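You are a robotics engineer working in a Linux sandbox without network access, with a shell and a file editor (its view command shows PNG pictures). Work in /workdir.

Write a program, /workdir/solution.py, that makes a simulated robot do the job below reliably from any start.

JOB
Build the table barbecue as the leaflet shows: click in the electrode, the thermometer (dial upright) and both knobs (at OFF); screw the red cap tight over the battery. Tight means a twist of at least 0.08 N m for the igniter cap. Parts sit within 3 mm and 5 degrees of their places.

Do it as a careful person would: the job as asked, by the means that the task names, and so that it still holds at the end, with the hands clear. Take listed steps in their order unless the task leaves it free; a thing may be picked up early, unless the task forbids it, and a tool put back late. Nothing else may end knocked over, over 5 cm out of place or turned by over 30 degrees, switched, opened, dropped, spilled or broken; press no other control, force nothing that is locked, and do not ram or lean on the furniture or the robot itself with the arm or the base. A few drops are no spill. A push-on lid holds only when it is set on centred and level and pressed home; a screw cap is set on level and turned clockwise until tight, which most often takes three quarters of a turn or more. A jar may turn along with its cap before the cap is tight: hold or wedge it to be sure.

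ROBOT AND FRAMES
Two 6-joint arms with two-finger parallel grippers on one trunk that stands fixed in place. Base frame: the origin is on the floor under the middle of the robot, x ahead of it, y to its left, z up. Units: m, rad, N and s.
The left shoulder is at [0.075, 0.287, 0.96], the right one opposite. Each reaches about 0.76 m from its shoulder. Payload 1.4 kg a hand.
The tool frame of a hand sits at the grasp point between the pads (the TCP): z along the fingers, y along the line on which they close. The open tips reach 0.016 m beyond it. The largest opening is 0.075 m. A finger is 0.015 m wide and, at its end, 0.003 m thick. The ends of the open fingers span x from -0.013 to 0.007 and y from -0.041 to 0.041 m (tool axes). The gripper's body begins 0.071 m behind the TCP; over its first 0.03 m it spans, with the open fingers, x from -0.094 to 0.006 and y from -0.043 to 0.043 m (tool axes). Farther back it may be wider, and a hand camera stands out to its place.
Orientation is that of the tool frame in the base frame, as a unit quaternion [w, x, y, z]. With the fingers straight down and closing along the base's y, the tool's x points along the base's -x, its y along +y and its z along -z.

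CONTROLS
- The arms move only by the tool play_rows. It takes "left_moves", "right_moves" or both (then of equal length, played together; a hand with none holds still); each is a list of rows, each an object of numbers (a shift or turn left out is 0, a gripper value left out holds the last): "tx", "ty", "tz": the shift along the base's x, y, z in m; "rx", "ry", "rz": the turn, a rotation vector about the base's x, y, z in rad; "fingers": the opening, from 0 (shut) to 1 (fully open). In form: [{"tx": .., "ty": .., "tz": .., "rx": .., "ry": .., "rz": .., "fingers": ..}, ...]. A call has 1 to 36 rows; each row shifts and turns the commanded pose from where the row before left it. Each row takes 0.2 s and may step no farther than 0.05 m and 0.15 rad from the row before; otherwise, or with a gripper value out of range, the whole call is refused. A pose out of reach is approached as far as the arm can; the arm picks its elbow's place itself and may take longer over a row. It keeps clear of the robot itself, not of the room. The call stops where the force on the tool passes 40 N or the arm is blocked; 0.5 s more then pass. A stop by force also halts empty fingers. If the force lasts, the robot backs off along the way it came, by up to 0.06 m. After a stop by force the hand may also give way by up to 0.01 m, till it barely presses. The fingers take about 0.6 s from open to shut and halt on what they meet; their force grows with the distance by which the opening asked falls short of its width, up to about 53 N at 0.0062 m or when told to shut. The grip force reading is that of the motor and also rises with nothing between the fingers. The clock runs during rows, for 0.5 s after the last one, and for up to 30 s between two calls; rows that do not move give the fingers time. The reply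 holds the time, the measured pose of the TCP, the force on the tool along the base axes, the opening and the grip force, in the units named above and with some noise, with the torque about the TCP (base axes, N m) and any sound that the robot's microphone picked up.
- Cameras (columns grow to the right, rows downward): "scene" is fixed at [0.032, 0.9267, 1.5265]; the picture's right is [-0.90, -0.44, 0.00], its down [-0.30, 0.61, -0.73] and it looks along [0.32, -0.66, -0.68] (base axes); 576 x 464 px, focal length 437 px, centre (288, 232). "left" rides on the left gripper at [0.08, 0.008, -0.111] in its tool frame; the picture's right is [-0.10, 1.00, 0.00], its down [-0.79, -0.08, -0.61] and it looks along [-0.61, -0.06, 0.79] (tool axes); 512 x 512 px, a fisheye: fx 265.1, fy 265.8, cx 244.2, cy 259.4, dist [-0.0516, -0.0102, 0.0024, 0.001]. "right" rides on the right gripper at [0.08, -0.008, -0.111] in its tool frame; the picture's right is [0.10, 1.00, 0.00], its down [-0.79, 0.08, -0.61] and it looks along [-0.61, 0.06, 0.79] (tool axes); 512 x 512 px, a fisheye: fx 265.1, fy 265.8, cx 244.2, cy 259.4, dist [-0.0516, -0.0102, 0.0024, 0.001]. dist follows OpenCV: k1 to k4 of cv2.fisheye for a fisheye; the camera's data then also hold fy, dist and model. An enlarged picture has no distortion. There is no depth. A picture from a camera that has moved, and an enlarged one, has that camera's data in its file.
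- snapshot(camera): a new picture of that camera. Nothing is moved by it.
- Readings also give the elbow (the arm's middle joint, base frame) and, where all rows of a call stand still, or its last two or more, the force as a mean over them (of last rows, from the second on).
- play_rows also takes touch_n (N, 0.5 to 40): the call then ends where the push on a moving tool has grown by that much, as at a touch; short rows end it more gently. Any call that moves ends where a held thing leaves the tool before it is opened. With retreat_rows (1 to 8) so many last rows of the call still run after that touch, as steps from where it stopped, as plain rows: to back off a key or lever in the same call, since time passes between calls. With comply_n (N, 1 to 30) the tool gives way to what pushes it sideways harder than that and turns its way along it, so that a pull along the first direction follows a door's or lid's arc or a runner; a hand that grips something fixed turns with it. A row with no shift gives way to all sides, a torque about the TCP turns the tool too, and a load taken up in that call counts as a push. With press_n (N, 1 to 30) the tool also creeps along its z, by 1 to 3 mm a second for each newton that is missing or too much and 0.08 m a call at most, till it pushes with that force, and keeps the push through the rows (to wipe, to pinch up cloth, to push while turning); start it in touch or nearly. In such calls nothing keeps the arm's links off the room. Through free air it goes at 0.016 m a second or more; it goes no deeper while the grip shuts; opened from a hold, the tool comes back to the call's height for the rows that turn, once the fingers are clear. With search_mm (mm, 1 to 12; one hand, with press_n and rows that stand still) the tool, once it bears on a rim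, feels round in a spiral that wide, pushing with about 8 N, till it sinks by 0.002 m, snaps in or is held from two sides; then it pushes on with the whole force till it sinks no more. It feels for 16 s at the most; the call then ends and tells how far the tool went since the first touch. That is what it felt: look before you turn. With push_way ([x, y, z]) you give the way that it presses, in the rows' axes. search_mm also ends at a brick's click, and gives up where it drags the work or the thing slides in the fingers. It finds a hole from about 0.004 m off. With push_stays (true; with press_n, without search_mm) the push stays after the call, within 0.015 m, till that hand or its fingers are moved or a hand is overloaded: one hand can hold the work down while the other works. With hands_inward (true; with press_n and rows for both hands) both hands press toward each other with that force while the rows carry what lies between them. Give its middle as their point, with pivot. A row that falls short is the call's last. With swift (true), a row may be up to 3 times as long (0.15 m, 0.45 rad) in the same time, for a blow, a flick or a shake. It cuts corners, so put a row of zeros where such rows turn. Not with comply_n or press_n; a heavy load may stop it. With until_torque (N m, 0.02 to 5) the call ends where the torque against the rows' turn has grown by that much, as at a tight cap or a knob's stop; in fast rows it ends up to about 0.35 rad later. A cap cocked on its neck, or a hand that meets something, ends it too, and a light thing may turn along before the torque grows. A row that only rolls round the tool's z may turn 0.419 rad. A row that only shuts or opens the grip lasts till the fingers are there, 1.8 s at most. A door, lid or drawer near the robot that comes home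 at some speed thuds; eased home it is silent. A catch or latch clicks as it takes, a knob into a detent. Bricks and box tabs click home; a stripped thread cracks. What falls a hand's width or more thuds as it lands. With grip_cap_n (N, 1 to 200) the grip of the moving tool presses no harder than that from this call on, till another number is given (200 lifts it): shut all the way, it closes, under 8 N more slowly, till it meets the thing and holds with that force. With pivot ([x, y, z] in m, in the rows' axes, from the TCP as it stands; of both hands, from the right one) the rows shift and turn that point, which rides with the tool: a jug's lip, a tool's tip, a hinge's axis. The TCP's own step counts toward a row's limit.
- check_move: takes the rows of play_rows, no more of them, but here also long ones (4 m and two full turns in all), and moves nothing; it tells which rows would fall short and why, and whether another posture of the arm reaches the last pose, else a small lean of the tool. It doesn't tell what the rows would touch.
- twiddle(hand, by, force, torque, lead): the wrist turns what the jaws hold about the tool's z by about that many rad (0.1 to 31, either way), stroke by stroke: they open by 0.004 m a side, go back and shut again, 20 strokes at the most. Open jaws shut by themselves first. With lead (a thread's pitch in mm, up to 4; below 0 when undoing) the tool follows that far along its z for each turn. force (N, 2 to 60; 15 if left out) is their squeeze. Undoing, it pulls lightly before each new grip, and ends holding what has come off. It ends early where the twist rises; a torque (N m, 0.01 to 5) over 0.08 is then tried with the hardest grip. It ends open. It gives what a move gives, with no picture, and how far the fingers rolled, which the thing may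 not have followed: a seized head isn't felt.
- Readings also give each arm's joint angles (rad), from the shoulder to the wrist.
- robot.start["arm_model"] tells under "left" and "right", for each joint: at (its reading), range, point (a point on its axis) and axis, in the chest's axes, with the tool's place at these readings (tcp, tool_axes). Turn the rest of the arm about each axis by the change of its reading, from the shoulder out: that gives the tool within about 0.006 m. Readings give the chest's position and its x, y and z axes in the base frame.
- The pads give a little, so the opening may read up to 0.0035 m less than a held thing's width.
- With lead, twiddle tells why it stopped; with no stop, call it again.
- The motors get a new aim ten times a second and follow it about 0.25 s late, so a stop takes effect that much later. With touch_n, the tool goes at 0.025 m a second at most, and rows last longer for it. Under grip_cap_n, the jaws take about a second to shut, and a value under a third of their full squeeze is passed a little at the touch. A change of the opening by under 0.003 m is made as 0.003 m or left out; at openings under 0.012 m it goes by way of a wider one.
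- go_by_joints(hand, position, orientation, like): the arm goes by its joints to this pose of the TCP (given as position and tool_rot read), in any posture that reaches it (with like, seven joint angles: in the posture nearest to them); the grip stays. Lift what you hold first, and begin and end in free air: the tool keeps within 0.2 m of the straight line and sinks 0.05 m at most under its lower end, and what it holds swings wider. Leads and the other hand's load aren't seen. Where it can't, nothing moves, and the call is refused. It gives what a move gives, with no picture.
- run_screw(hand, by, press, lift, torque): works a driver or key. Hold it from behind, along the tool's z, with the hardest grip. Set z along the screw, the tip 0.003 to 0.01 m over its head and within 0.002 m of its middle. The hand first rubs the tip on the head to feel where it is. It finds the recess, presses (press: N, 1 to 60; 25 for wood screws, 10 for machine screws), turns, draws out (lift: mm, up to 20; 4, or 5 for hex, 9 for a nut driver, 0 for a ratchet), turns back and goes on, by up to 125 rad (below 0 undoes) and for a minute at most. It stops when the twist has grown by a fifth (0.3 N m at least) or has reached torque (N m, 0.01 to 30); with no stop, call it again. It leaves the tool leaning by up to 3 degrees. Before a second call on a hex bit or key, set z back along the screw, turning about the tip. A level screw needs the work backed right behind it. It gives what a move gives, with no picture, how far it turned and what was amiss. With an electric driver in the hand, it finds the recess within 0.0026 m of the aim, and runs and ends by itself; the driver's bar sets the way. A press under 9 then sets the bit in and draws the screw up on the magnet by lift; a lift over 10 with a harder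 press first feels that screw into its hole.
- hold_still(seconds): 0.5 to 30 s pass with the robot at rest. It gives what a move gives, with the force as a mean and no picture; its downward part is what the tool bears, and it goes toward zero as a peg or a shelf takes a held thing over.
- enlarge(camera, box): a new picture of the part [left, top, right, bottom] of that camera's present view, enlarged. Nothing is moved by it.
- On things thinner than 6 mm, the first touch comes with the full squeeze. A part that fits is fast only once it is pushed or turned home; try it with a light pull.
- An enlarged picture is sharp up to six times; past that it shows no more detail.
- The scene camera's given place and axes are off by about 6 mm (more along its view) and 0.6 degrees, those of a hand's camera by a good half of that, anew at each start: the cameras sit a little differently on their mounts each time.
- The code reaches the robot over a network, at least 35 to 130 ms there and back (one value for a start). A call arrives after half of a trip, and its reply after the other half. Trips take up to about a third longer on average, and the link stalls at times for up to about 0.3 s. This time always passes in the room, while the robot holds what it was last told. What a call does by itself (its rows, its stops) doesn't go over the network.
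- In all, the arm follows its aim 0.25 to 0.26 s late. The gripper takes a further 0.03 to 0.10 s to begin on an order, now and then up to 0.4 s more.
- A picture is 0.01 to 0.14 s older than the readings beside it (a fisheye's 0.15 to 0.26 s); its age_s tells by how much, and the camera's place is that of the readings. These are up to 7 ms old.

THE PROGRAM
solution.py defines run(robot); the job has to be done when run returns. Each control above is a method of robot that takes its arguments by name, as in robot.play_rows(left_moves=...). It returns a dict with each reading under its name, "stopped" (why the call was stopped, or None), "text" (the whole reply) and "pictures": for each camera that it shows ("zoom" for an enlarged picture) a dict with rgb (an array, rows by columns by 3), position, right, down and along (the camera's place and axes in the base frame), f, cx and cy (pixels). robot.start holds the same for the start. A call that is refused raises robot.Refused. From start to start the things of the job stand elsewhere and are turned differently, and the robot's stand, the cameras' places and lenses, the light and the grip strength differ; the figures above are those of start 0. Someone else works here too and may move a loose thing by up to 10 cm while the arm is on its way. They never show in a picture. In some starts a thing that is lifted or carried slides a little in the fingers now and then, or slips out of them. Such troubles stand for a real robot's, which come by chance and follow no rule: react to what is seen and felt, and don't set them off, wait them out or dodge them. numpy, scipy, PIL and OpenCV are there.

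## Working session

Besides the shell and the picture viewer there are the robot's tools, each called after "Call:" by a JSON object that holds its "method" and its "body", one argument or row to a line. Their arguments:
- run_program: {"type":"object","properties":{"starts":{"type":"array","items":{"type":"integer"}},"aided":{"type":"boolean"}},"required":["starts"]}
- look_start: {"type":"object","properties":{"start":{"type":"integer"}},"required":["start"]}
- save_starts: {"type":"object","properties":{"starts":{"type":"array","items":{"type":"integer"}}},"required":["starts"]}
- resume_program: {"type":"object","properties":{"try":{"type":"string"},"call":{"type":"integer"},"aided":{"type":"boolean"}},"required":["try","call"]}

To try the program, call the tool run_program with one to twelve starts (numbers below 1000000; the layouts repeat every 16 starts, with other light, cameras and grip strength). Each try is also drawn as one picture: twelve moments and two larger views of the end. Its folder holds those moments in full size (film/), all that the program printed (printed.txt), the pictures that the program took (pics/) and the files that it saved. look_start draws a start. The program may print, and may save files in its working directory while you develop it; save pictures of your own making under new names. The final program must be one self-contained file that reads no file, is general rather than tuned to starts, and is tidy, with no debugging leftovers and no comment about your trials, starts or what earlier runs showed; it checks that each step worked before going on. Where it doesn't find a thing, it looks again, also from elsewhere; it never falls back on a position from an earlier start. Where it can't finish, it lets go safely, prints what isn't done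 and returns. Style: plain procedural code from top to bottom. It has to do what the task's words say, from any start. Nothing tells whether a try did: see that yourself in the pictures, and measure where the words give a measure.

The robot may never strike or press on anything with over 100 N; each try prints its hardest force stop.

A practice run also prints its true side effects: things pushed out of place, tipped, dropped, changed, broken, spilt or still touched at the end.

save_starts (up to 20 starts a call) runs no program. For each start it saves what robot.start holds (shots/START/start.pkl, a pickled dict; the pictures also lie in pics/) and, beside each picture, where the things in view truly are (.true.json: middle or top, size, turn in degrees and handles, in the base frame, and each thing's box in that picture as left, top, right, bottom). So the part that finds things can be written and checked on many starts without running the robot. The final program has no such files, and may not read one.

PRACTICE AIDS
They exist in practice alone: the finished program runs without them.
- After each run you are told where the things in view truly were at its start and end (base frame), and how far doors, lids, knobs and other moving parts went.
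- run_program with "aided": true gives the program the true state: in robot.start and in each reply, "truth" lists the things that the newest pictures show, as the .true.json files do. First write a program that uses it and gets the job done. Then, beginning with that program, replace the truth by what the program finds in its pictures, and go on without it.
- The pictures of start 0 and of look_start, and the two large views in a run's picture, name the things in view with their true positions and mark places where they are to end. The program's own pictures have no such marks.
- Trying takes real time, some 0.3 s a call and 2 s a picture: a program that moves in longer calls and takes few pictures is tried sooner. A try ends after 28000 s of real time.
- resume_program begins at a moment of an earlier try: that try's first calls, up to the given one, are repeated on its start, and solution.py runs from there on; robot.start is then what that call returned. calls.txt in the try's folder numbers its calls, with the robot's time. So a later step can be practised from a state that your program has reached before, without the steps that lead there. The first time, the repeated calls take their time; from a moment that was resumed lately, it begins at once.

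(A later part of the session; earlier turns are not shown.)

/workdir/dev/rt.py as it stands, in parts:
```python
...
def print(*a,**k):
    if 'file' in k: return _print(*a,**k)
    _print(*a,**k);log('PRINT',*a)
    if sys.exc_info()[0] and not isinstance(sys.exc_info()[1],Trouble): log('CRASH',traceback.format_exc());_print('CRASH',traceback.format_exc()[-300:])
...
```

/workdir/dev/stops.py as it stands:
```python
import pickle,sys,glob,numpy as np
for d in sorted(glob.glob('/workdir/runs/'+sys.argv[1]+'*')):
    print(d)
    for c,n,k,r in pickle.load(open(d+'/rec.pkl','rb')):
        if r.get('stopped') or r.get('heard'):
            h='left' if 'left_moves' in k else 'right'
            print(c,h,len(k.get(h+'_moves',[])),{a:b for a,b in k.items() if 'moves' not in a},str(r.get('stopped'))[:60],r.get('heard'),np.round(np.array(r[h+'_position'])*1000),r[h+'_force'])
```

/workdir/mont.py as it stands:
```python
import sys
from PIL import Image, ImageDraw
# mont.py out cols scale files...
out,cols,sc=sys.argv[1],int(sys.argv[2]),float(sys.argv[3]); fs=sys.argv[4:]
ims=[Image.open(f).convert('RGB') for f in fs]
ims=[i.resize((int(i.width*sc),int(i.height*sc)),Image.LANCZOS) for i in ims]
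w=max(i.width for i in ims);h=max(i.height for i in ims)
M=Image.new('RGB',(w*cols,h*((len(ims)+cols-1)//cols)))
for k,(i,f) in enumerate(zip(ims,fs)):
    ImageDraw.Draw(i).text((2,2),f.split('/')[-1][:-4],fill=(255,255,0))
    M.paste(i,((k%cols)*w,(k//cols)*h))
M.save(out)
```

Call:
{"method": "run_program", "body": {
  "starts": [113,116,118,120,121,125],
  "aided": true
}}

```text
start 113: the program ran to its end; ended at 2077 s after 1396 calls; force stops 0; side effects: none; picture: runs/062_start113/film.png
truly, at the start (base frame, m): barbecue firebox middle [0.518, 0.252, 0.799], turned -90.0 degrees; foil grease cup middle [0.35, 0.306, 0.751], turned -2.0 degrees; burner tube middle [0.662, -0.166, 0.751], turned -89.0 degrees; burner tube middle [0.608, -0.218, 0.751], turned -92.0 degrees; flame tent middle [0.605, 0.061, 0.751], turned -90.0 degrees; flame tent middle [0.59, -0.013, 0.751], turned -90.0 degrees; flame tent middle [0.681, -0.086, 0.751], turned -98.0 degrees; half grate middle [0.389, 0.636, 0.747], turned 86.0 degrees; half grate middle [0.402, 0.477, 0.747], turned -93.0 degrees; igniter battery middle [0.361, 0.118, 0.765], turned 11.0 degrees; barbecue hood middle [0.67, 0.606, 0.793], turned -165.0 degrees; spark electrode middle [0.49, 0.082, 0.746], turned 27.0 degrees; burner knob middle [0.4, 0.067, 0.752], turned -44.0 degrees; burner knob middle [0.334, 0.051, 0.752], turned 163.0 degrees; igniter cap middle [0.38, -0.214, 0.752], turned 77.0 degrees; hood thermometer middle [0.439, 0.018, 0.758], turned -106.0 degrees
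truly, at the end (base frame, m): barbecue firebox middle [0.518, 0.252, 0.799], turned -90.0 degrees; barbecue hood middle [0.55, 0.252, 0.901], turned -90.0 degrees; burner knob middle [0.426, 0.173, 0.847], turned -90.0 degrees; burner knob middle [0.427, 0.333, 0.847], turned -90.0 degrees; igniter cap middle [0.426, 0.253, 0.847], turned -12.0 degrees; hood thermometer middle [0.512, 0.252, 0.912], turned -90.0 degrees; parts block middle [0.402, -0.101, 0.754], turned -112.0 degrees
The barbecue is built.

start 116: the program ran to its end; ended at 1998 s after 1417 calls; force stops 0; side effects: none; picture: runs/062_start116/film.png
truly, at the start (base frame, m): barbecue firebox middle [0.51, 0.221, 0.799], turned 3.0 degrees; foil grease cup middle [0.358, 0.039, 0.751], turned -85.0 degrees; burner tube middle [0.574, -0.21, 0.751], turned -92.0 degrees; burner tube middle [0.64, -0.262, 0.751], turned 94.0 degrees; flame tent middle [0.564, 0.039, 0.751], turned -100.0 degrees; flame tent middle [0.613, -0.061, 0.751], turned -99.0 degrees; flame tent middle [0.603, -0.144, 0.751], turned -86.0 degrees; half grate middle [0.401, 0.6, 0.747], turned -91.0 degrees; half grate middle [0.394, 0.43, 0.747], turned -92.0 degrees; igniter battery middle [0.376, -0.08, 0.765], turned -99.0 degrees; barbecue hood middle [0.595, 0.513, 0.793], turned -90.0 degrees; spark electrode middle [0.388, -0.037, 0.746], turned -65.0 degrees; burner knob middle [0.32, -0.076, 0.752], turned -126.0 degrees; burner knob middle [0.362, -0.171, 0.752], turned -132.0 degrees; igniter cap middle [0.381, -0.251, 0.752], turned 160.0 degrees; hood thermometer middle [0.46, -0.148, 0.764], turned -92.0 degrees
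truly, at the end (base frame, m): barbecue firebox middle [0.51, 0.221, 0.799], turned 3.0 degrees; barbecue hood middle [0.508, 0.251, 0.901], turned 3.0 degrees; burner knob middle [0.595, 0.134, 0.847], turned 1.0 degrees; burner knob middle [0.435, 0.125, 0.847], turned 3.0 degrees; igniter cap middle [0.515, 0.129, 0.847], turned -137.0 degrees; hood thermometer middle [0.51, 0.213, 0.912], turned 4.0 degrees; parts block middle [0.458, -0.174, 0.754], turned -92.0 degrees
grate: out of reach
The barbecue is built.

start 118: the program ran to its end; ended at 1858 s after 1160 calls; force stops 0; side effects: none; picture: runs/062_start118/film.png
truly, at the start (base frame, m): barbecue firebox middle [0.407, 0.254, 0.799], turned -93.0 degrees; foil grease cup middle [0.275, 0.046, 0.751], turned -91.0 degrees; burner tube middle [0.502, -0.158, 0.751], turned -83.0 degrees; burner tube middle [0.477, -0.216, 0.751], turned 89.0 degrees; flame tent middle [0.424, 0.066, 0.751], turned -93.0 degrees; flame tent middle [0.49, -0.011, 0.751], turned -89.0 degrees; flame tent middle [0.419, -0.092, 0.751], turned -84.0 degrees; half grate middle [0.257, 0.632, 0.747], turned -90.0 degrees; half grate middle [0.253, 0.483, 0.747], turned -90.0 degrees; igniter battery middle [0.244, -0.126, 0.765], turned 52.0 degrees; barbecue hood middle [0.445, 0.563, 0.793], turned -90.0 degrees; spark electrode middle [0.298, -0.041, 0.755], turned -88.0 degrees; burner knob middle [0.229, -0.045, 0.752], turned -112.0 degrees; burner knob middle [0.192, -0.163, 0.752], turned -11.0 degrees; igniter cap middle [0.186, -0.22, 0.752], turned 52.0 degrees; hood thermometer middle [0.304, -0.203, 0.752], turned -159.0 degrees
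truly, at the end (base frame, m): barbecue firebox middle [0.335, 0.25, 0.799], turned -93.0 degrees; barbecue hood middle [0.365, 0.249, 0.901], turned -93.0 degrees; burner knob middle [0.247, 0.334, 0.847], turned -92.0 degrees; burner knob middle [0.24, 0.174, 0.847], turned -92.0 degrees; igniter cap middle [0.244, 0.254, 0.847], turned -79.0 degrees; hood thermometer middle [0.327, 0.25, 0.912], turned -92.0 degrees; parts block middle [0.3, -0.132, 0.754], turned -90.0 degrees
electrode: the firebox is not where it was
knob: it is not where it was
The barbecue is built.

start 120: the program ran to its end; ended at 1973 s after 1339 calls; force stops 0; side effects: none; picture: runs/062_start120/film.png
truly, at the start (base frame, m): barbecue firebox middle [0.533, 0.201, 0.799], turned -89.0 degrees; foil grease cup middle [0.347, 0.032, 0.751], turned -164.0 degrees; burner tube middle [0.609, -0.217, 0.751], turned -95.0 degrees; burner tube middle [0.597, -0.268, 0.751], turned 87.0 degrees; flame tent middle [0.537, 0.006, 0.751], turned -88.0 degrees; flame tent middle [0.617, -0.071, 0.751], turned -91.0 degrees; flame tent middle [0.583, -0.144, 0.751], turned -86.0 degrees; half grate middle [0.395, 0.583, 0.747], turned -82.0 degrees; half grate middle [0.403, 0.433, 0.747], turned -90.0 degrees; igniter battery middle [0.305, -0.068, 0.765], turned 40.0 degrees; barbecue hood middle [0.595, 0.513, 0.793], turned -90.0 degrees; burner knob middle [0.382, -0.068, 0.752], turned 76.0 degrees; burner knob middle [0.37, -0.155, 0.752], turned -133.0 degrees; igniter cap middle [0.35, -0.245, 0.752], turned 18.0 degrees; hood thermometer middle [0.48, -0.239, 0.763], turned 32.0 degrees; parts block middle [0.446, -0.191, 0.754], turned -84.0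 degrees
truly, at the end (base frame, m): barbecue firebox middle [0.533, 0.201, 0.799], turned -89.0 degrees; barbecue hood middle [0.565, 0.202, 0.901], turned -89.0 degrees; burner knob middle [0.44, 0.28, 0.847], turned -88.0 degrees; burner knob middle [0.442, 0.12, 0.847], turned -88.0 degrees; igniter cap middle [0.441, 0.2, 0.847], turned -68.0 degrees; hood thermometer middle [0.527, 0.202, 0.912], turned -89.0 degrees; parts block middle [0.446, -0.191, 0.754], turned -85.0 degrees
truly, parts that move: wall cupboard light button slides from 0 (shut) to 2 (open) mm: -0 at the start, -0 to -0 on the way, -0 at the end
hood: out of reach
The barbecue is built.

start 121: the program ran to its end; ended at 1780 s after 1262 calls; force stops 0; side effects: none; picture: runs/062_start121/film.png
truly, at the start (base frame, m): barbecue firebox middle [0.429, 0.211, 0.799], turned -93.0 degrees; foil grease cup middle [0.335, 0.003, 0.751], turned -65.0 degrees; burner tube middle [0.588, -0.199, 0.751], turned -89.0 degrees; burner tube middle [0.41, -0.27, 0.751], turned -100.0 degrees; flame tent middle [0.507, 0.019, 0.751], turned -95.0 degrees; flame tent middle [0.508, -0.053, 0.751], turned -90.0 degrees; flame tent middle [0.488, -0.13, 0.751], turned -95.0 degrees; half grate middle [0.294, 0.587, 0.747], turned -96.0 degrees; half grate middle [0.291, 0.436, 0.747], turned -90.0 degrees; igniter battery middle [0.237, -0.262, 0.765], turned 33.0 degrees; barbecue hood middle [0.495, 0.51, 0.793], turned -90.0 degrees; spark electrode middle [0.252, -0.129, 0.746], turned -166.0 degrees; burner knob middle [0.257, 0.102, 0.752], turned -102.0 degrees; burner knob middle [0.256, -0.187, 0.752], turned -7.0 degrees; igniter cap middle [0.48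, -0.195, 0.752], turned -6.0 degrees; hood thermometer middle [0.366, -0.116, 0.764], turned -86.0 degrees
truly, at the end (base frame, m): barbecue firebox middle [0.428, 0.211, 0.799], turned -93.0 degrees; barbecue hood middle [0.46, 0.209, 0.901], turned -93.0 degrees; burner knob middle [0.332, 0.136, 0.847], turned -94.0 degrees; burner knob middle [0.342, 0.296, 0.847], turned -93.0 degrees; igniter cap middle [0.337, 0.216, 0.847], turned -105.0 degrees; hood thermometer middle [0.422, 0.211, 0.912], turned -94.0 degrees; parts block middle [0.366, -0.144, 0.754], turned -85.0 degrees
grate: it has swung too far in the fingers
The barbecue is built.

start 125: the program ran to its end; ended at 1980 s after 1323 calls; force stops 0; side effects: none; picture: runs/062_start125/film.png
truly, at the start (base frame, m): barbecue firebox middle [0.49, 0.167, 0.799], turned -90.0 degrees; foil grease cup middle [0.311, -0.108, 0.751], turned -37.0 degrees; burner tube middle [0.54, -0.252, 0.751], turned -90.0 degrees; burner tube middle [0.711, -0.311, 0.751], turned 110.0 degrees; flame tent middle [0.497, -0.035, 0.751], turned -95.0 degrees; flame tent middle [0.55, -0.112, 0.751], turned -94.0 degrees; flame tent middle [0.545, -0.194, 0.751], turned -91.0 degrees; half grate middle [0.356, 0.53, 0.747], turned -87.0 degrees; half grate middle [0.343, 0.384, 0.747], turned -91.0 degrees; igniter battery middle [0.439, -0.165, 0.765], turned -115.0 degrees; barbecue hood middle [0.616, 0.5, 0.793], turned 178.0 degrees; spark electrode middle [0.43, -0.123, 0.746], turned -59.0 degrees; burner knob middle [0.326, 0.017, 0.752], turned 100.0 degrees; burner knob middle [0.296, -0.206, 0.752], turned 113.0 degrees; igniter cap middle [0.562, -0.311, 0.752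], turned -108.0 degrees; hood thermometer middle [0.356, -0.236, 0.752], turned 59.0 degrees
truly, at the end (base frame, m): barbecue firebox middle [0.49, 0.167, 0.799], turned -90.0 degrees; barbecue hood middle [0.521, 0.166, 0.901], turned -91.0 degrees; burner knob middle [0.399, 0.248, 0.847], turned -91.0 degrees; burner knob middle [0.398, 0.088, 0.847], turned -90.0 degrees; igniter cap middle [0.399, 0.168, 0.847], turned 56.0 degrees; hood thermometer middle [0.483, 0.167, 0.912], turned -136.0 degrees; parts block middle [0.401, -0.268, 0.754], turned -86.0 degrees
The barbecue is built.
```

```bash
cd /workdir; python dev/audit.py 062; cat src/l_turn.py; grep -n "TAKE thermometer" runs/062_start125/log.txt
```

```text
62_start113 box moved 0; ele 1.3 cup 0.8 bur 1.1 bur 1.1 ten 0.5 ten 1.1 ten 0.5 gra 1.2 gra 1.2 kno 1.2 kno 1.9 bat 1.1 cap 1.1 hoo 1.5 the 1.0
62_start116 box moved 0; ele 1.3 cup 0.8 bur 1.2 bur 1.1 ten 0.8 ten 1.4 ten 1.5 gra 1.6 gra 0.9 kno 1.5 kno 1.0 bat 0.7 cap 0.7 hoo 0.6 the 1.0
62_start118 box moved 72; ele 1.4 cup 1.0 bur 1.3 bur 1.4 ten 0.8 ten 0.9 ten 0.5 gra 1.9 gra 1.6 kno 2.0 kno 1.1 bat 0.4 cap 0.9 hoo 0.8 the 1.4
62_start120 box moved 0; ele 1.4 cup 1.0 bur 1.4 bur 1.6 ten 0.7 ten 1.9 ten 0.5 gra 0.9 gra 0.9 kno 1.4 kno 2.0 bat 1.7 cap 0.8 hoo 1.6 the 1.2
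62_start121 box moved 1; ele 1.5 cup 1.7 bur 1.7 bur 1.1 ten 2.1 ten 0.6 ten 1.9 gra 2.3 gra 0.7 kno 0.7 kno 1.5 bat 0.4 cap 0.4 hoo 1.6 the 1.0
62_start125 box moved 0; ele 1.3 cup 0.6 bur 1.1 bur 1.1 ten 0.5 ten 1.1 ten 0.5 gra 0.7 gra 1.9 kno 1.2 kno 1.9 bat 1.1 cap 1.1 hoo 1.1 the 1.1 !![-0.3 -0.   1. ] t0 y45 @1318
# ---------------------------------------------------------------- turning what stands in its seat

THREAD = 2 * MM
TIGHT = 0.13


def orbit(name, tool, angles):
    """The poses of a tool when it has gone round the upright axis of a thing by these angles."""
    point = where(name)[:3, 3]
    return np.array([shift(*point) @ spin(a) @ shift(*-point) @ tool for a in angles])


def free_turn(name, hand, tool, wanted):
    """How much of a turn round the thing the arm has room for, starting from this pose."""
    angles = np.linspace(0, wanted, 2 + int(abs(wanted) / 0.05))
    tools = orbit(name, tool, angles)
    q = joints_for(hand, tools)
    dots = hand_at(ARMS[hand]["gap"] + 0.004)["shell"]["dots"]
    reach = np.minimum(arm_room(hand, q) / 0.07, arm_room(hand, joints_for(hand, raised(tools, 0.035))) / 0.03)
    room = np.minimum(reach, clearance(carry(tools, dots), obstacles(name)) / 0.002)
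    fine = (room >= min(room[0], 1)) & (clearance(forearm_points(hand, np.nan_to_num(q)), room_bodies()) > 0.01)
    return angles[max(np.argmin(np.r_[fine, False]) - 1, 0)]


def go_round(name, hand, angle, sink=0.0, pace=0.7):
    shares = np.linspace(0, 1, 2 + int(abs(angle) / 0.03))
    tools = orbit(name, where(hand), angle * shares)
    tools[:, 2, 3] -= sink * shares
    if drive(hand, joints_for(hand, tools), pace, 2):
        raise Trouble("the hand was stopped while it turned")


def reach_back(name, hand, grip, angle):
    """Opens, goes back round the thing and lines up on it again; grip is the tool's pose in the thing's frame."""
    set_fingers(hand, NODES[name]["width"] + 0.012)
    go_round(name, hand, free_turn(name, hand, where(hand), angle))
    for _ in range(2):
        observe(host_of(name), picture(hand))
        aim = where(name) @ grip
        aim = orbit(name, aim, [yaw_of(where(hand) @ inverse(aim))])[0]
        if home_in(hand, aim, inverse(grip)[None, :3, 3], MM, 2 * DEG, 9 * DEG, 3):
            break


def screw_tight(name, seat):
    """Turns the cap clockwise, stroke by stroke, till it resists with more than the twist that the leaflet asks for."""
    hand, arm = holder_of(name), ARMS[holder_of(name)]
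    grip = pose(pointing(0), (0, 0, 0.024))
    set_node(name, "firebox", raised(seat, 0.003), doubt(0.3, 1, 0.5, 0), wander=doubt(0.3, 1, 0.5, 0))
    readings = []
    for stroke in range(36):
        room = -free_turn(name, hand, where(hand), -2.1 if stroke else -1.05)
        steps = int(np.ceil(room / 0.45))
        for step in range(steps):
            go_round(name, hand, -room / steps, THREAD * room / steps / (2 * np.pi))
            readings.append(arm["torque"][2])
            if len(readings) > 6 and np.median(readings[-3:]) > np.percentile(readings, 30) + TIGHT:
                return
        reach_back(name, hand, grip, 2.1)
        set_fingers(hand, 0, 30)
        if abs(arm["gap"] - NODES[name]["width"]) > 4 * MM:
            raise Trouble("the fingers missed it")
    raise Trouble("it does not get tight")


def turn_wanted(name, seat):
    """How far a round part has to be turned; the cap always goes on clockwise."""
    return -2.0 if name == "cap" else -yaw_of(inverse(where(host_of(name)) @ seat) @ where(name))


def plan_turn(name, seat):
    """The grip on a round part in its seat from which it can be turned farthest the way it has to go."""
    facts, wanted = kind_of(name), turn_wanted(name, seat)
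    standing = spin(yaw_of(inverse(where(host_of(name)) @ seat) @ where(name)))
    costs = seat_stop(name, seat @ standing, facts["tools"], facts["widths"], obstacles(name))["costs"]
    steps = np.arange(2 + int(abs(wanted) / (2 * np.pi) * ROUND))
    worst = np.maximum.accumulate([np.roll(costs, -k if wanted > 0 else k, 2) for k in steps])
    short = steps[-1] - steps
    total = (worst + (facts["costs"] + facts["shunned"])[..., None]).T + 0.5 * short + REGRIP * (short > 0) + 30 * (steps == 0)
    start, way, side, _ = np.unravel_index(total.argmin(), total.shape)
    return dict(hand=HANDS[side], tool=spin(2 * np.pi * start / ROUND) @ facts["tools"][way], point=facts["points"][way],
                width=facts["widths"][way], way=way, cost=total.min())


def set_upright(name, seat):
    """Turns a knob or the thermometer in its seat as far as this grip allows, and tells whether its marks came right."""
    hand = holder_of(name)
    for turn in range(7):
        if not find_marks(name, hand):
            raise Trouble("its marks are not to be seen")
        wanted = turn_wanted(name, seat)
        room = free_turn(name, hand, where(hand), wanted)
        if abs(wanted) >= 1.5 * DEG and abs(room) >= min(0.5 * abs(wanted), 0.1):
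            go_round(name, hand, room)
        elif tilt_of(where(name)) > 3 * DEG and turn < 4:
            square_up(name, seat)
        else:
            break
    return abs(turn_wanted(name, seat)) < 2.5 * DEG


1766:1232  1848 TAKE thermometer right cost 2.5
1802:1262  1885 TAKE thermometer left cost 0.1
```

```bash
cd /workdir; sed -n '1760,1900p' runs/062_start125/log.txt | grep -v " > " | cut -c1-190
```

```text
1227  1834  SAVE put hood real 1556
1227  1834 TRAVEL right [369. -58. 926.] tilt 6
1227  1834  TRAVEL left [220. 480. 970.] tilt 0
1232  1848 see firebox 1232 W True 0.59 160 2.0 -0.8 0.7 |-0.1 -0.3 -0.0
1232  1848 see stand 1232 W True 0.75 100 -0.3 -0.0 -0.9 |0.1 0.1 -0.1
1232  1848 stand now [ -3.9 -14.5] missing 0
1232  1848 TAKE thermometer right cost 2.5
1232  1848  TRAVEL right [ 335. -240.  796.] tilt 22
1236  1854  see firebox 1236 W True 0.63 148 -0.1 -1.4 -2.5 |0.2 0.7 -0.6
1236  1854  see thermometer 1236 W True 0.65 362 4.1 0.3 2.6 |-0.4 -0.5 0.3
1237  1854  see thermometer 1237 Z True 0.82 393 0.2 0.2 0.4 |2.0 0.2 -1.8
1237  1854  see rack 1236 W True 0.66 170 0.2 0.2 0.3 |-0.0 -0.0 0.1
1238  1856  home_in 1 calls [ 0.7 -1.4 -1.4] -> [1.7 1.4 0.5] rot [-0.4 -0.9  0.5]
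1240  1858  see thermometer 1240 Z True 0.82 387 -0.5 -0.4 -0.2 |0.0 0.1 -0.3
1241  1859  home_in 1 calls [-1.6  0.8 -0.7] -> [ 0.2  0.8 -0.4] rot [0.2 0.3 0.3]
1244  1863  lower 3 calls [ 0.2  0.8 11.6] -> [ 0.6  0.6 -0.4] rot [ 0.3  0.2 -0.1]
1248  1867  see thermometer 1248 Z True 0.75 393 -0.5 0.1 0.6 |-0.7 0.6 0.3
1248  1867  held 0.5 0.2 0.3 |0.4 0.6 -0.4
1248  1867  friction [1.9 3.6 1.2 4.6 4.1 3.1] [1.1 3.3 1.  5.  4.2 4.5]
1248  1867  SAVE took thermometer real 1581
1248  1867 SET_DOWN thermometer table [365.  -70.    0.9]
1248  1867  TRAVEL right [339. -85. 795.] tilt 23
1251  1871  see firebox 1251 W True 0.62 68 0.1 0.9 1.2 |0.1 -0.1 0.2
1251  1871  see thermometer 1251 W True 0.71 385 -0.2 -0.3 0.1 |-0.0 -0.1 -0.1
1251  1871  home_in 0 calls [-1.8 -1.4 -2.5] -> [-1.8 -1.4 -2.5] rot [-0.3  0.5 -0.2]
1257  1880  lower 5 calls [ 0.3 -0.1 15.8] -> [-0.1  0.   7.5] rot [-0.4  0.3  0.2]
1257  1880  LET_GO thermometer
1261  1885  see firebox 1261 W True 0.64 66 -0.3 0.9 0.9 |0.1 -0.0 0.2
1261  1885  see thermometer 1261 W True 0.70 353 1.4 -0.5 0.0 |-0.0 -0.0 0.3
1262  1885  see thermometer 1262 Z True 0.83 391 -0.0 -0.6 -0.1 |0.1 0.1 -1.6
1262  1885  friction [1.9 3.6 1.2 4.6 4.1 3.1] [1.1 3.3 1.3 5.  4.2 4.5]
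1262  1885  SAVE down thermometer real 1594
1262  1885 TAKE thermometer left cost 0.1
1262  1885  TRAVEL left [339. -86. 798.] tilt 37
1262  1885   TRAVEL right [ 230. -490.  890.] tilt 0
1268  1902  see firebox 1268 W True 0.64 93 1.2 1.8 2.5 |0.1 -0.2 0.2
1268  1902  see thermometer 1268 W True 0.60 300 -1.0 -0.1 -0.1 |0.1 0.0 0.6
1269  1902  see thermometer 1269 Z True 0.74 341 -0.6 0.3 -0.1 |0.2 0.3 0.7
1270  1903  home_in 1 calls [ 1.8  0.4 -1.1] -> [0.7 1.  0.5] rot [ 0.7  0.2 -0.2]
1272  1905  see thermometer 1272 Z True 0.75 348 -1.3 0.3 -0.5 |0.3 0.3 -0.1
1272  1905  home_in 0 calls [ 0.3 -0.8  1.3] -> [ 0.3 -0.8  1.3] rot [-0.2 -0.5  0.1]
1275  1909  lower 3 calls [ 0.3 -0.8 13.3] -> [-1.2  3.7 -1.8] rot [ 0.8 -0.   0.3]
1279  1914  see thermometer 1279 Z True 0.77 333 -0.9 -0.4 0.7 |0.6 0.2 -0.2
1279  1914  held -0.0 -0.2 -2.0 |0.3 -0.8 0.6
1279  1914  friction [1.  3.6 0.9 2.4 4.1 3.1] [1.1 3.3 1.3 5.  4.2 4.5]
1279  1914  SAVE took thermometer real 1607
1279  1914 FIND_MARKS thermometer
1280  1914  see thermometer 1280 Z True 0.78 333 -0.1 -0.1 0.5 |0.0 0.0 -0.0
1280  1914  marks thermometer 1280 facing 0.63 peak 0.93 at -2
1280  1914  see thermometer 1280 Z True 0.78 333 -0.0 -0.0 0.3 |-1.3 -0.8 1.2
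1280  1914 FEED_IN thermometer roll 0
1280  1914  TRAVEL left [480. 167. 997.] tilt 14
1284  1929  see hood 1284 W True 0.61 144 0.2 0.6 -0.6 |0.0 0.2 -0.0
1284  1929  see thermometer 1284 W True 0.61 328 -0.1 -0.0 -0.1 |0.0 0.0 0.1
1284  1929  SEAT thermometer believed 0.8 2.4 69.0 |1.2 -0.7 -0.4  true [ 0.4  1.2 70. ] tilt 1 yaw 0
1286  1932  see hood 1286 W True 0.66 121 0.1 0.4 -0.5 |0.0 0.0 -0.1
1287  1932  see thermometer 1287 Z True 0.73 337 -0.2 0.0 0.2 |0.0 0.0 -0.1
1287  1932  SEAT thermometer believed -1.6 -5.0 35.8 |-0.8 0.4 0.1  true [-1.5 -5.8 37. ] tilt 1 yaw 1
1288  1934  home_in 1 calls [-4.7  1.7 -0.1] -> [-1.   0.6 -2.2] rot [0.4 0.6 0.2]
1289  1934  see hood 1289 W True 0.65 129 -0.3 0.4 -0.7 |0.1 0.1 0.0
1289  1934  see thermometer 1289 W True 0.58 333 -0.1 -0.0 0.1 |0.0 -0.0 0.0
1289  1934  SEAT thermometer believed -0.3 -1.2 34.5 |-0.5 0.3 0.2  true [-0.5 -1.8 35. ] tilt 1 yaw 1
1289  1934  home_in 0 calls [-0.9  0.3 -1.5] -> [-0.9  0.3 -1.5] rot [0.3 0.5 0.2]
1291  1936  see hood 1291 W True 0.64 137 0.8 0.0 0.3 |-0.1 -0.1 -0.1
1292  1936  see thermometer 1292 Z True 0.72 334 -0.1 -0.0 0.1 |-0.0 0.0 -0.0
1292  1936  SEAT thermometer believed 0.7 -0.5 27.3 |-0.1 -0.1 0.3  true [ 0.5 -0.8 27. ] tilt 1 yaw 1
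1294  1939  home_in 2 calls [-0.3 -0.7 -0.7] -> [ 0.1 -0.3 -0.4] rot [-0.1  0.1  0.3]
1295  1939  see hood 1295 W True 0.63 132 0.3 0.3 -0.0 |-0.1 0.0 -0.0
1295  1939  see thermometer 1295 W True 0.58 333 -0.0 -0.0 0.0 |0.0 -0.0 0.0
1295  1939  SEAT thermometer believed 0.7 -0.4 27.6 |-0.0 0.0 0.3  true [ 0.5 -0.8 28. ] tilt 1 yaw 0
1295  1939  home_in 0 calls [-0.2 -0.7 -0.4] -> [-0.2 -0.7 -0.4] rot [0.  0.  0.3]
1310  1959  lower 15 calls [-0.2 -0.7 31.6] -> [ 0.4 -0.9  4.2] rot [-0.  -0.2  0.1]
1311  1959  see hood 1311 W True 0.71 77 -0.3 -1.0 -0.5 |-0.1 0.1 -0.0
1312  1959  see thermometer 1312 Z True 0.64 333 -0.1 -0.0 0.1 |-0.0 0.0 -0.1
1312  1959  SEAT thermometer believed -0.0 0.5 0.8 |0.2 0.0 0.1  true [-0.3 -0.   1. ] tilt 0 yaw 0
1312  1959 MAKE_FAST thermometer
1312  1959  PRESS_HOME thermometer
1314  1965  LET_GO thermometer
1318  1970  see firebox 1318 W True 0.71 207 -0.7 0.8 -0.4 |0.0 0.1 0.3
1318  1970  see thermometer 1318 W True 0.47 363 -0.2 0.4 0.8 |0.2 -0.4 -0.0
1318  1970  SEAT thermometer believed -0.3 -0.1 0.1 |0.4 0.2 -0.0  true [-0.3 -0.   1. ] tilt 0 yaw -45
1318  1970  friction [0.7 4.8 0.4 2.4 4.1 3.1] [1.1 3.3 1.3 5.  4.2 4.5]
1318  1970  SAVE put thermometer real 1668
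1318  1970 BACK_OFF left
1319  1972 TRAVEL left [220. 480. 970.] tilt 0
1320  1976 BACK_OFF right
1322  1978 TRAVEL right [ 230. -490.  890.] tilt 0
1323  1980 PRINT The barbecue is built.
```

```bash
cd /workdir; python - <<'EOF'
import pickle,numpy as np
np.set_printoptions(precision=1,suppress=True,linewidth=200)
for c,n,k,r in pickle.load(open('runs/062_start125/rec.pkl','rb')):
    if 1305<=c<=1320 and n=='play_rows':
        rows=k['left_moves'] if 'left_moves' in k else k['right_moves']
        tot=np.array([[x.get(a,0) for a in('tx','ty','tz','rx','ry','rz')] for x in rows]).sum(0)*np.r_[1000,1000,1000,57.3,57.3,57.3]
        print(c,len(rows),tot,{a:b for a,b in k.items() if 'moves' not in a},'|',np.array(r['left_position'])*1000,np.degrees(r['left_joint angles']),'F',r['left_force'],'T',r['left_wrist_torque'],'g',r['left_finger_gap'],r.get('heard'),r['stopped'])
EOF
python mont.py v/a.png 3 0.8 runs/062_start125/ov/1312.png runs/062_start125/ov/1318.png runs/062_start125/ov/1311.png
```

```text
1305 3 [-0.4 -0.1 -2.5  0.   0.  -0. ] {} | [482.7 167.9 938.3] [17.9 38.3  0.  61.9 68.4 96.8 21. ] F [4.5, -0.1, 5.1] T [0.0, 0.0, 0.0] g 0.0382 None None
1306 3 [-0.8 -1.6 -2.5  0.   0.  -0.2] {} | [482.2 166.8 937.3] [18.1 38.2  0.  62.4 68.  96.9 21. ] F [3.2, -0.1, 6.5] T [0.0, 0.0, 0.03] g 0.0382 None None
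1307 3 [-0.3  0.1 -8.9  0.3  1.   0. ] {} | [482.1 166.7 931.4] [18.1 38.3  0.  63.5 66.9 96.9 21. ] F [0.0, 0.5, 6.6] T [0.01, 0.0, 0.03] g 0.0382 None None
1308 3 [ 0.1  0.1 -2.5  0.   0.1  0. ] {} | [482.6 167.4 929.8] [18.  38.9  0.  62.8 67.4 96.8 21. ] F [-3.9, 1.7, 8.0] T [0.0, -0.16, 0.01] g 0.0382 snap None
1309 3 [-0.  -0.2 -2.5 -0.  -0.  -0. ] {} | [482.4 167.3 929.4] [18.  38.9  0.  63.  67.3 96.8 21. ] F [1.3, 0.3, 16.1] T [0.02, -0.1, 0.01] g 0.0382 None None
1310 3 [ 0.2 -0.1  9.4 -0.4 -1.2 -0. ] {} | [482.2 166.4 931.1] [18.1 38.2  0.  63.8 66.6 96.9 21. ] F [4.0, -0.6, 5.8] T [-0.03, -0.01, 0.04] g 0.0382 None None
1313 15 [0. 0. 0. 0. 0. 0.] {'press_n': 20, 'push_way': [0, 0, -1]} | [482.2 167.8 928.6] [18.  37.   0.  66.4 64.3 96.9 20.9] F [-0.9, 0.0, 21.2] T [0.09, 0.14, 0.05] g 0.0382 None None
1314 6 [0. 0. 0. 0. 0. 0.] {'press_n': 1, 'push_way': [0, 0, -1]} | [482.2 167.1 930.8] [18.  37.7  0.  64.7 65.7 96.9 20.9] F [-2.9, 1.3, 2.0] T [0.01, -0.05, 0.04] g 0.0382 None None
1315 2 [0. 0. 0. 0. 0. 0.] {'grip_cap_n': 200} | [481.7 167.5 929.3] [18.  38.1  0.  64.3 66.3 96.9 20.9] F [-4.0, 1.1, -1.0] T [-0.01, -0.01, 0.01] g 0.0474 None None
1316 5 [-2.   0.7  5.4  0.4  1.3 -0. ] {} | [479.  167.8 934.4] [18.1 38.6  0.  62.2 68.8 96.9 20.9] F [-4.0, 1.2, -1.3] T [-0.02, -0.04, -0.05] g 0.0474 None None
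1317 8 [ 2.7  0.7 30.  -0.3 -1.   0.2] {} | [482.6 168.3 964.5] [17.9 39.6  0.  53.8 75.4 96.8 20.9] F [-4.2, 0.9, -0.8] T [0.03, -0.03, -0.03] g 0.0474 None None
1319 2 [0. 0. 0. 0. 0. 0.] {'grip_cap_n': 200} | [482.4 168.1 964.6] [17.9 39.5  0.  53.8 75.4 96.8 20.9] F [1.1, -0.8, 1.3] T [0.02, -0.03, -0.02] g 0.0554 None None
1320 15 [-266.   303.4    8.1   -6.3   10.9   37.8] {} | [213.6 470.9 971.6] [-46.4   1.6   0.  105.2  74.6  91.   -5.1] F [2.6, 1.5, 1.0] T [-0.03, 0.04, 0.02] g 0.0554 None None
```

View /workdir/v/a.png

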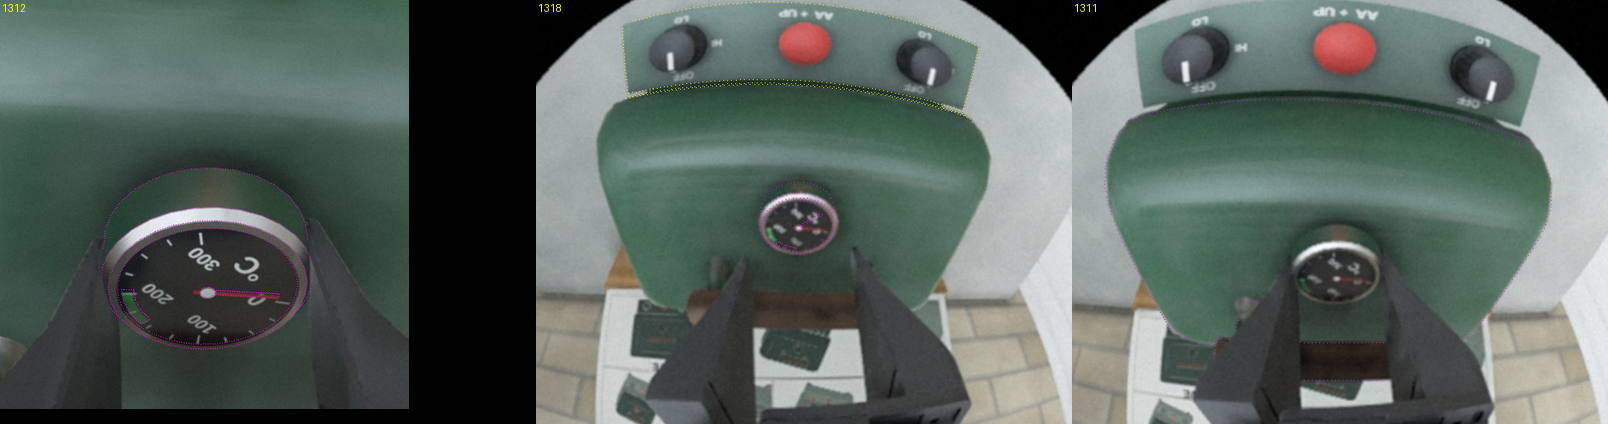

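```bash
cd /workdir; for s in 121 120 113; do ls runs/062_start$s/ov/[0-9]*.png | tail -2; done > /tmp/l; python mont.py v/a.png 4 0.7 $(cat /tmp/l) runs/062_start125/ov/1280.png runs/062_start125/ov/1292.png; grep -n -A22 "def truth_pose" dev/truth.py; python - <<'EOF'
import pickle,glob
for n in (1279,1284,1292,1311,1312,1318):
    l=pickle.load(open(f'/workdir/runs/062_start125/ov/{n}.pkl','rb'))[0]
    print(n,[{k:v for k,v in t.items() if k not in('boxes','box')} for t in l['truth'] if 'therm' in t['name']])
EOF
```

```text
9:def truth_pose(t):
10-    k=truth_kind(t);T=pose(rot_z(t['yaw']*DEG),[*t['centre'][:2],t['foot_top_z'][0]-.74])
11-    if k=='firebox': T=T@shift(0,.0305,0)
12-    if k=='knob': T=T@shift(0,-.001,0)
13-    if k in('electrode','thermometer','battery'): T=pose(rot_z(t['yaw']*DEG)@rot_y(t['tilt']*DEG),np.array(t['centre'])-[0,0,.74])@shift(0,0,-t['size'][2]/2)
14-    elif t.get('tilt',0)>2: T=T@pose(rot_y(t['tilt']*DEG))
15-    return T
16-def enter_truth(tr,s,sd=1):
17-    RIG['surveyed']=True
18-    cnt={}
19-    for t in tr:
20-        k=truth_kind(t);cnt[k]=cnt.get(k,0)+1;n=k+(f' {cnt[k]}' if k in('burner','tent','grate','knob') else '')
21-        set_node(n,'table',truth_pose(t),doubt(sd,.1,.05,sd),kind=k,wander=WANDERS.get(k,ON_TABLE),seat=None)
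22-        if k=='firebox': set_node('stand','table',shift(*ROOM[s%16],0)@shift(.0124,.0064,0),doubt(8,0,0,.5),kind='stand',wander=doubt(0,0,0,0))
1279 [{'name': 'hood thermometer', 'centre': [0.358, -0.076, 0.783], 'size': [0.04, 0.04, 0.036], 'yaw': 80.0, 'tilt': 52, 'foot_top_z': [0.75, 0.816]}]
1284 [{'name': 'hood thermometer', 'centre': [0.484, 0.166, 0.981], 'size': [0.04, 0.04, 0.036], 'yaw': -136.0, 'tilt': 1, 'foot_top_z': [0.963, 1.0]}]
1292 [{'name': 'hood thermometer', 'centre': [0.482, 0.166, 0.938], 'size': [0.04, 0.04, 0.036], 'yaw': -135.0, 'tilt': 1, 'foot_top_z': [0.92, 0.957]}]
1311 [{'name': 'hood thermometer', 'centre': [0.483, 0.167, 0.912], 'size': [0.04, 0.04, 0.036], 'yaw': -136.0, 'tilt': 0, 'foot_top_z': [0.894, 0.93]}]
1312 [{'name': 'hood thermometer', 'centre': [0.483, 0.167, 0.912], 'size': [0.04, 0.04, 0.036], 'yaw': -136.0, 'tilt': 0, 'foot_top_z': [0.894, 0.93]}]
1318 [{'name': 'hood thermometer', 'centre': [0.483, 0.167, 0.912], 'size': [0.04, 0.04, 0.036], 'yaw': -136.0, 'tilt': 0, 'foot_top_z': [0.894, 0.93]}]
```

View /workdir/v/a.png

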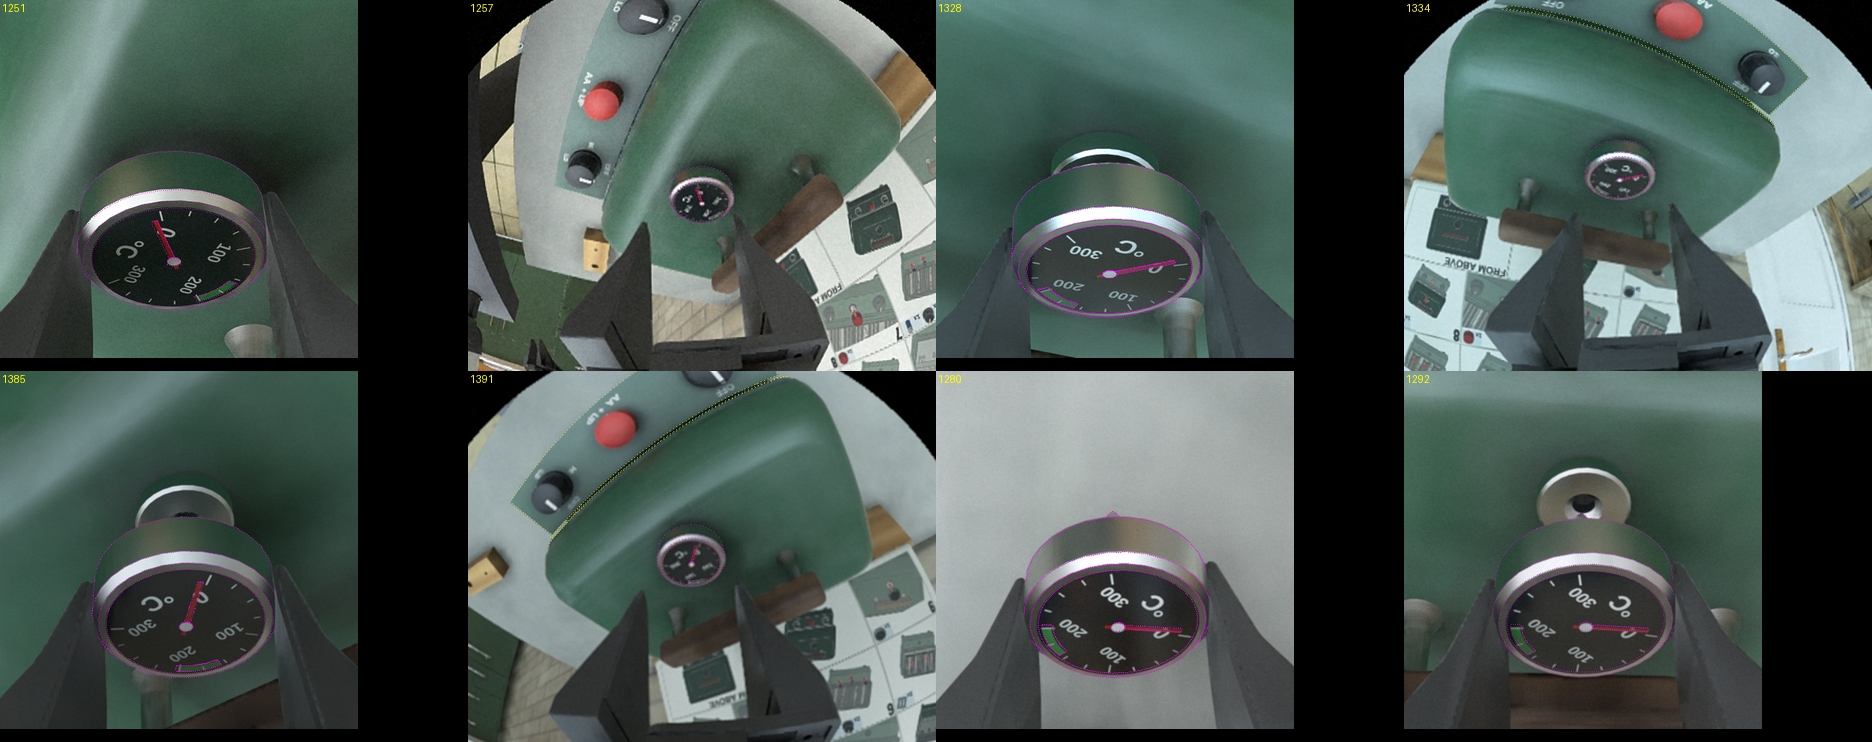

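```bash
cd /workdir; for d in runs/05[1-6]* runs/06[12]*; do [ -f $d/log.txt ] || continue; n=$(grep -n "MAKE_FAST thermometer" $d/log.txt | head -1 | cut -d: -f1); [ -z "$n" ] && continue; echo "${d:5} $(sed -n "$((n-1))p" $d/log.txt | cut -c28-130) | $(tail -n +$n $d/log.txt | grep -E "marks thermometer|SET_UPRIGHT|TAKE|MAKE_FAST" | awk '{print $3}' | cut -c1-2 | tr '\n' ' ')"; done; grep -n "thermometer" src/c_models.py
```

```text
051_start60 r believed 0.5 0.7 7.6 |0.4 -0.3 0.1  true [ 0.  -0.1  7. ] tilt 1 yaw 1 | MA SE ma 
051_start70 r believed 1.1 0.3 1.9 |0.2 -1.0 0.6  true [-0.  -0.1  1. ] tilt 0 yaw 1 | MA SE ma MA SE ma ma MA SE ma 
051_start71 r believed 0.1 0.7 7.9 |0.6 -0.2 -0.4  true [0.3 0.3 7. ] tilt 1 yaw -149 | MA SE ma ma 
051_start72 r believed 0.3 0.4 8.0 |-0.0 0.7 -0.2  true [0.5 1.3 7. ] tilt 1 yaw 1 | MA SE ma ma MA SE ma ma 
052_start73 r believed 0.1 0.5 8.0 |0.5 -0.2 -0.0  true [-0.  -0.1  8. ] tilt 0 yaw 0 | MA SE ma 
052_start79 r believed 0.3 0.9 7.6 |0.0 -0.6 -0.1  true [ 1. -0.  7.] tilt 0 yaw 1 | MA SE ma ma MA SE ma ma 
052_start81 r believed -0.6 -0.1 9.3 |-0.0 0.7 0.1  true [-0.3 -0.2  8. ] tilt 1 yaw 0 | MA SE ma ma MA SE ma ma 
053_start82 r believed -0.3 1.0 7.0 |0.2 -0.2 -0.4  true [-0.7  0.3  7. ] tilt 1 yaw 0 | MA SE ma ma MA SE ma ma 
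053_start83 r believed -0.1 0.4 14.7 |-0.2 -0.6 0.1  true [ 0.2 -0.3 14. ] tilt 1 yaw 1 | MA SE ma ma MA SE ma ma ma ma 
053_start84 r believed 0.0 -0.3 8.8 |0.1 -0.3 -0.1  true [ 0.  -0.1  8. ] tilt 0 yaw 0 | MA SE ma 
053_start96 r believed 1.0 -0.1 16.7 |-0.4 -0.6 -0.2  true [-0.6 -0.3 16. ] tilt 1 yaw 0 | MA SE ma ma TA ma MA SE ma 
061_start101 r believed -1.8 -1.4 19.0 |0.3 -0.4 0.3  true [-0.6 -1.2 17. ] tilt 1 yaw 1 | MA SE ma TA ma MA SE ma 
061_start107 r believed 0.8 0.4 8.4 |0.3 -1.1 -0.3  true [ 0.2 -0.4  8. ] tilt 1 yaw 0 | MA SE ma ma MA SE ma ma 
061_start112 r believed 0.4 -0.1 17.5 |-0.7 -0.8 0.6  true [ 0.4  0.7 16. ] tilt 1 yaw 1 | MA SE ma ma TA ma MA 
061_start115 r believed -0.4 0.2 16.1 |-0.0 0.7 -0.2  true [ 0.2  0.3 16. ] tilt 1 yaw 0 | MA SE ma MA SE ma ma ma 
062_start113 r believed -0.0 0.2 15.3 |-0.6 0.4 0.3  true [-0.1 -0.3 14. ] tilt 1 yaw 0 | MA SE ma ma MA SE ma ma ma 
062_start116 r believed -0.1 -0.7 9.5 |-1.0 -0.1 0.8  true [-1.3 -0.   9. ] tilt 1 yaw 0 | MA SE ma 
062_start118 r believed 0.8 0.2 9.4 |-1.0 -1.0 0.4  true [-0.4  1.5  8. ] tilt 2 yaw 1 | MA SE ma ma MA SE ma ma 
062_start120 r believed 0.0 0.7 7.4 |0.2 0.1 -0.1  true [-0.7 -1.   7. ] tilt 0 yaw 0 | MA SE ma ma MA SE ma ma 
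062_start121 r believed 0.1 0.3 1.8 |-0.5 -0.4 -0.2  true [-0.  -0.1  1. ] tilt 0 yaw -1 | MA 
062_start125 r believed -0.0 0.5 0.8 |0.2 0.0 0.1  true [-0.3 -0.   1. ] tilt 0 yaw 0 | MA 
139:    """The thermometer's hole is at -y."""
151:def thermometer_pieces():
210:           "thermometer": [([((0, 0, 30), 0)], None, 40, 4.8)],
239:        thermometer=part(thermometer_pieces(), ROUND, grips(dial, [0], range(-60, 76, 5), 6, 40)
```

```bash
cd /workdir; python dev/stops.py 051_start70 | cut -c1-150 | tail -5; n=$(grep -n "MAKE_FAST thermometer" runs/051_start70/log.txt | head -1 | cut -d: -f1); tail -n +$((n-6)) runs/051_start70/log.txt | grep -E "SEAT|marks|MAKE|SET_UP|PRESS|LET_GO|snap|TROUBLE" | cut -c1-170; python - <<'EOF'
import pickle,glob
for f in sorted(glob.glob('/workdir/runs/051_start70/ov/[0-9]*.pkl'))[-26:]:
    l=pickle.load(open(f,'rb'))[0]
    print(f[-8:-4],[(t['centre'][2],t['yaw']) for t in l['truth'] if 'therm' in t['name']],end='; ')
EOF
```

```text
630 left 13 {} stopped in row 10 (left hand): the held thing left the tool; thud [382.  41. 888.] [0.1, 0.8, 0.1]
835 left 15 {'press_n': 20, 'push_way': [0, 0, -1]} None snap [317. 341. 858.] [0.5, -2.2, 19.6]
897 left 15 {'press_n': 20, 'push_way': [0, 0, -1]} None snap [306. 176. 854.] [6.3, -7.2, 21.3]
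1193 left 4 {} stopped in row 4 (left hand): the held thing left the tool;  None [460. 566. 881.] [-1.7, -0.6, -0.9]
1336 left 3 {} None snap [402. 257. 939.] [-0.7, 0.5, 6.6]
1341  2024  SEAT thermometer believed 1.1 0.3 1.9 |0.2 -1.0 0.6  true [-0.  -0.1  1. ] tilt 0 yaw 1
1341  2024 MAKE_FAST thermometer
1341  2024  SET_UPRIGHT thermometer
1342  2024    marks thermometer 1342 facing 0.88 peak 1.79 at 0
1342  2024  LET_GO thermometer
1346  2030  SEAT thermometer believed 1.5 0.5 2.3 |-0.2 -0.8 -59.6  true [-0.  -0.1  1. ] tilt 0 yaw -59
1360  2053 MAKE_FAST thermometer
1360  2053  SET_UPRIGHT thermometer
1361  2053    marks thermometer 1361 facing 0.65 peak 0.67 at 0
1363  2057    marks thermometer 1363 facing 0.65 peak 0.79 at 0
1363  2057  PRESS_HOME thermometer
1367  2063   SEAT thermometer believed -0.0 0.4 1.8 |-0.1 -0.4 -0.5  true [-0.3 -0.1  1. ] tilt 1 yaw 0
1371  2069   SEAT thermometer believed 0.0 0.3 1.7 |-0.1 -0.5 -0.7  true [-0.3 -0.1  1. ] tilt 1 yaw 0
1375  2075   SEAT thermometer believed -0.4 -0.0 2.1 |-1.0 -0.3 -1.2  true [-0.3 -0.   1. ] tilt 1 yaw -1
1375  2075   TROUBLE press_home it does not click
1375  2075  LET_GO thermometer
1378  2080  TROUBLE make_fast it does not click
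1392  2099 MAKE_FAST thermometer
1392  2099  SET_UPRIGHT thermometer
1393  2099    marks thermometer 1393 facing 0.90 peak 1.73 at 0
1393  2099  PRESS_HOME thermometer
1397  2105   SEAT thermometer believed -1.2 0.2 1.5 |-0.6 0.0 -0.0  true [-0.3 -0.1  1. ] tilt 1 yaw 0
1403  2114   SEAT thermometer believed 0.2 -0.6 0.4 |-1.6 -1.2 1.2  true [-1.7  0.9  1. ] tilt 2 yaw 1
1408  2121   SEAT thermometer believed 0.2 -0.6 0.8 |-1.5 -1.6 1.0  true [-0.7  0.9  1. ] tilt 2 yaw 1
1408  2121  LET_GO thermometer
1412  2127  SEAT thermometer believed -0.1 -0.1 0.0 |-0.7 -0.7 -0.2  true [0.9 1.  1. ] tilt 0 yaw 1
1341 [(0.912, -152.0)]; 1342 [(0.912, -152.0)]; 1346 [(0.912, -152.0)]; 1351 [(0.912, -152.0)]; 1352 [(0.912, -152.0)]; 1354 [(0.912, -152.0)]; 1361 [(0.912, -152.0)]; 1363 [(0.912, -93.0)]; 1366 [(0.912, -93.0)]; 1367 [(0.912, -93.0)]; 1370 [(0.912, -93.0)]; 1371 [(0.912, -93.0)]; 1374 [(0.912, -94.0)]; 1375 [(0.912, -94.0)]; 1381 [(0.912, -94.0)]; 1385 [(0.912, -94.0)]; 1386 [(0.912, -94.0)]; 1388 [(0.912, -94.0)]; 1393 [(0.912, -93.0)]; 1396 [(0.912, -93.0)]; 1397 [(0.912, -93.0)]; 1402 [(0.912, -92.0)]; 1403 [(0.912, -92.0)]; 1407 [(0.912, -92.0)]; 1408 [(0.912, -92.0)]; 1412 [(0.912, -92.0)]; 
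```

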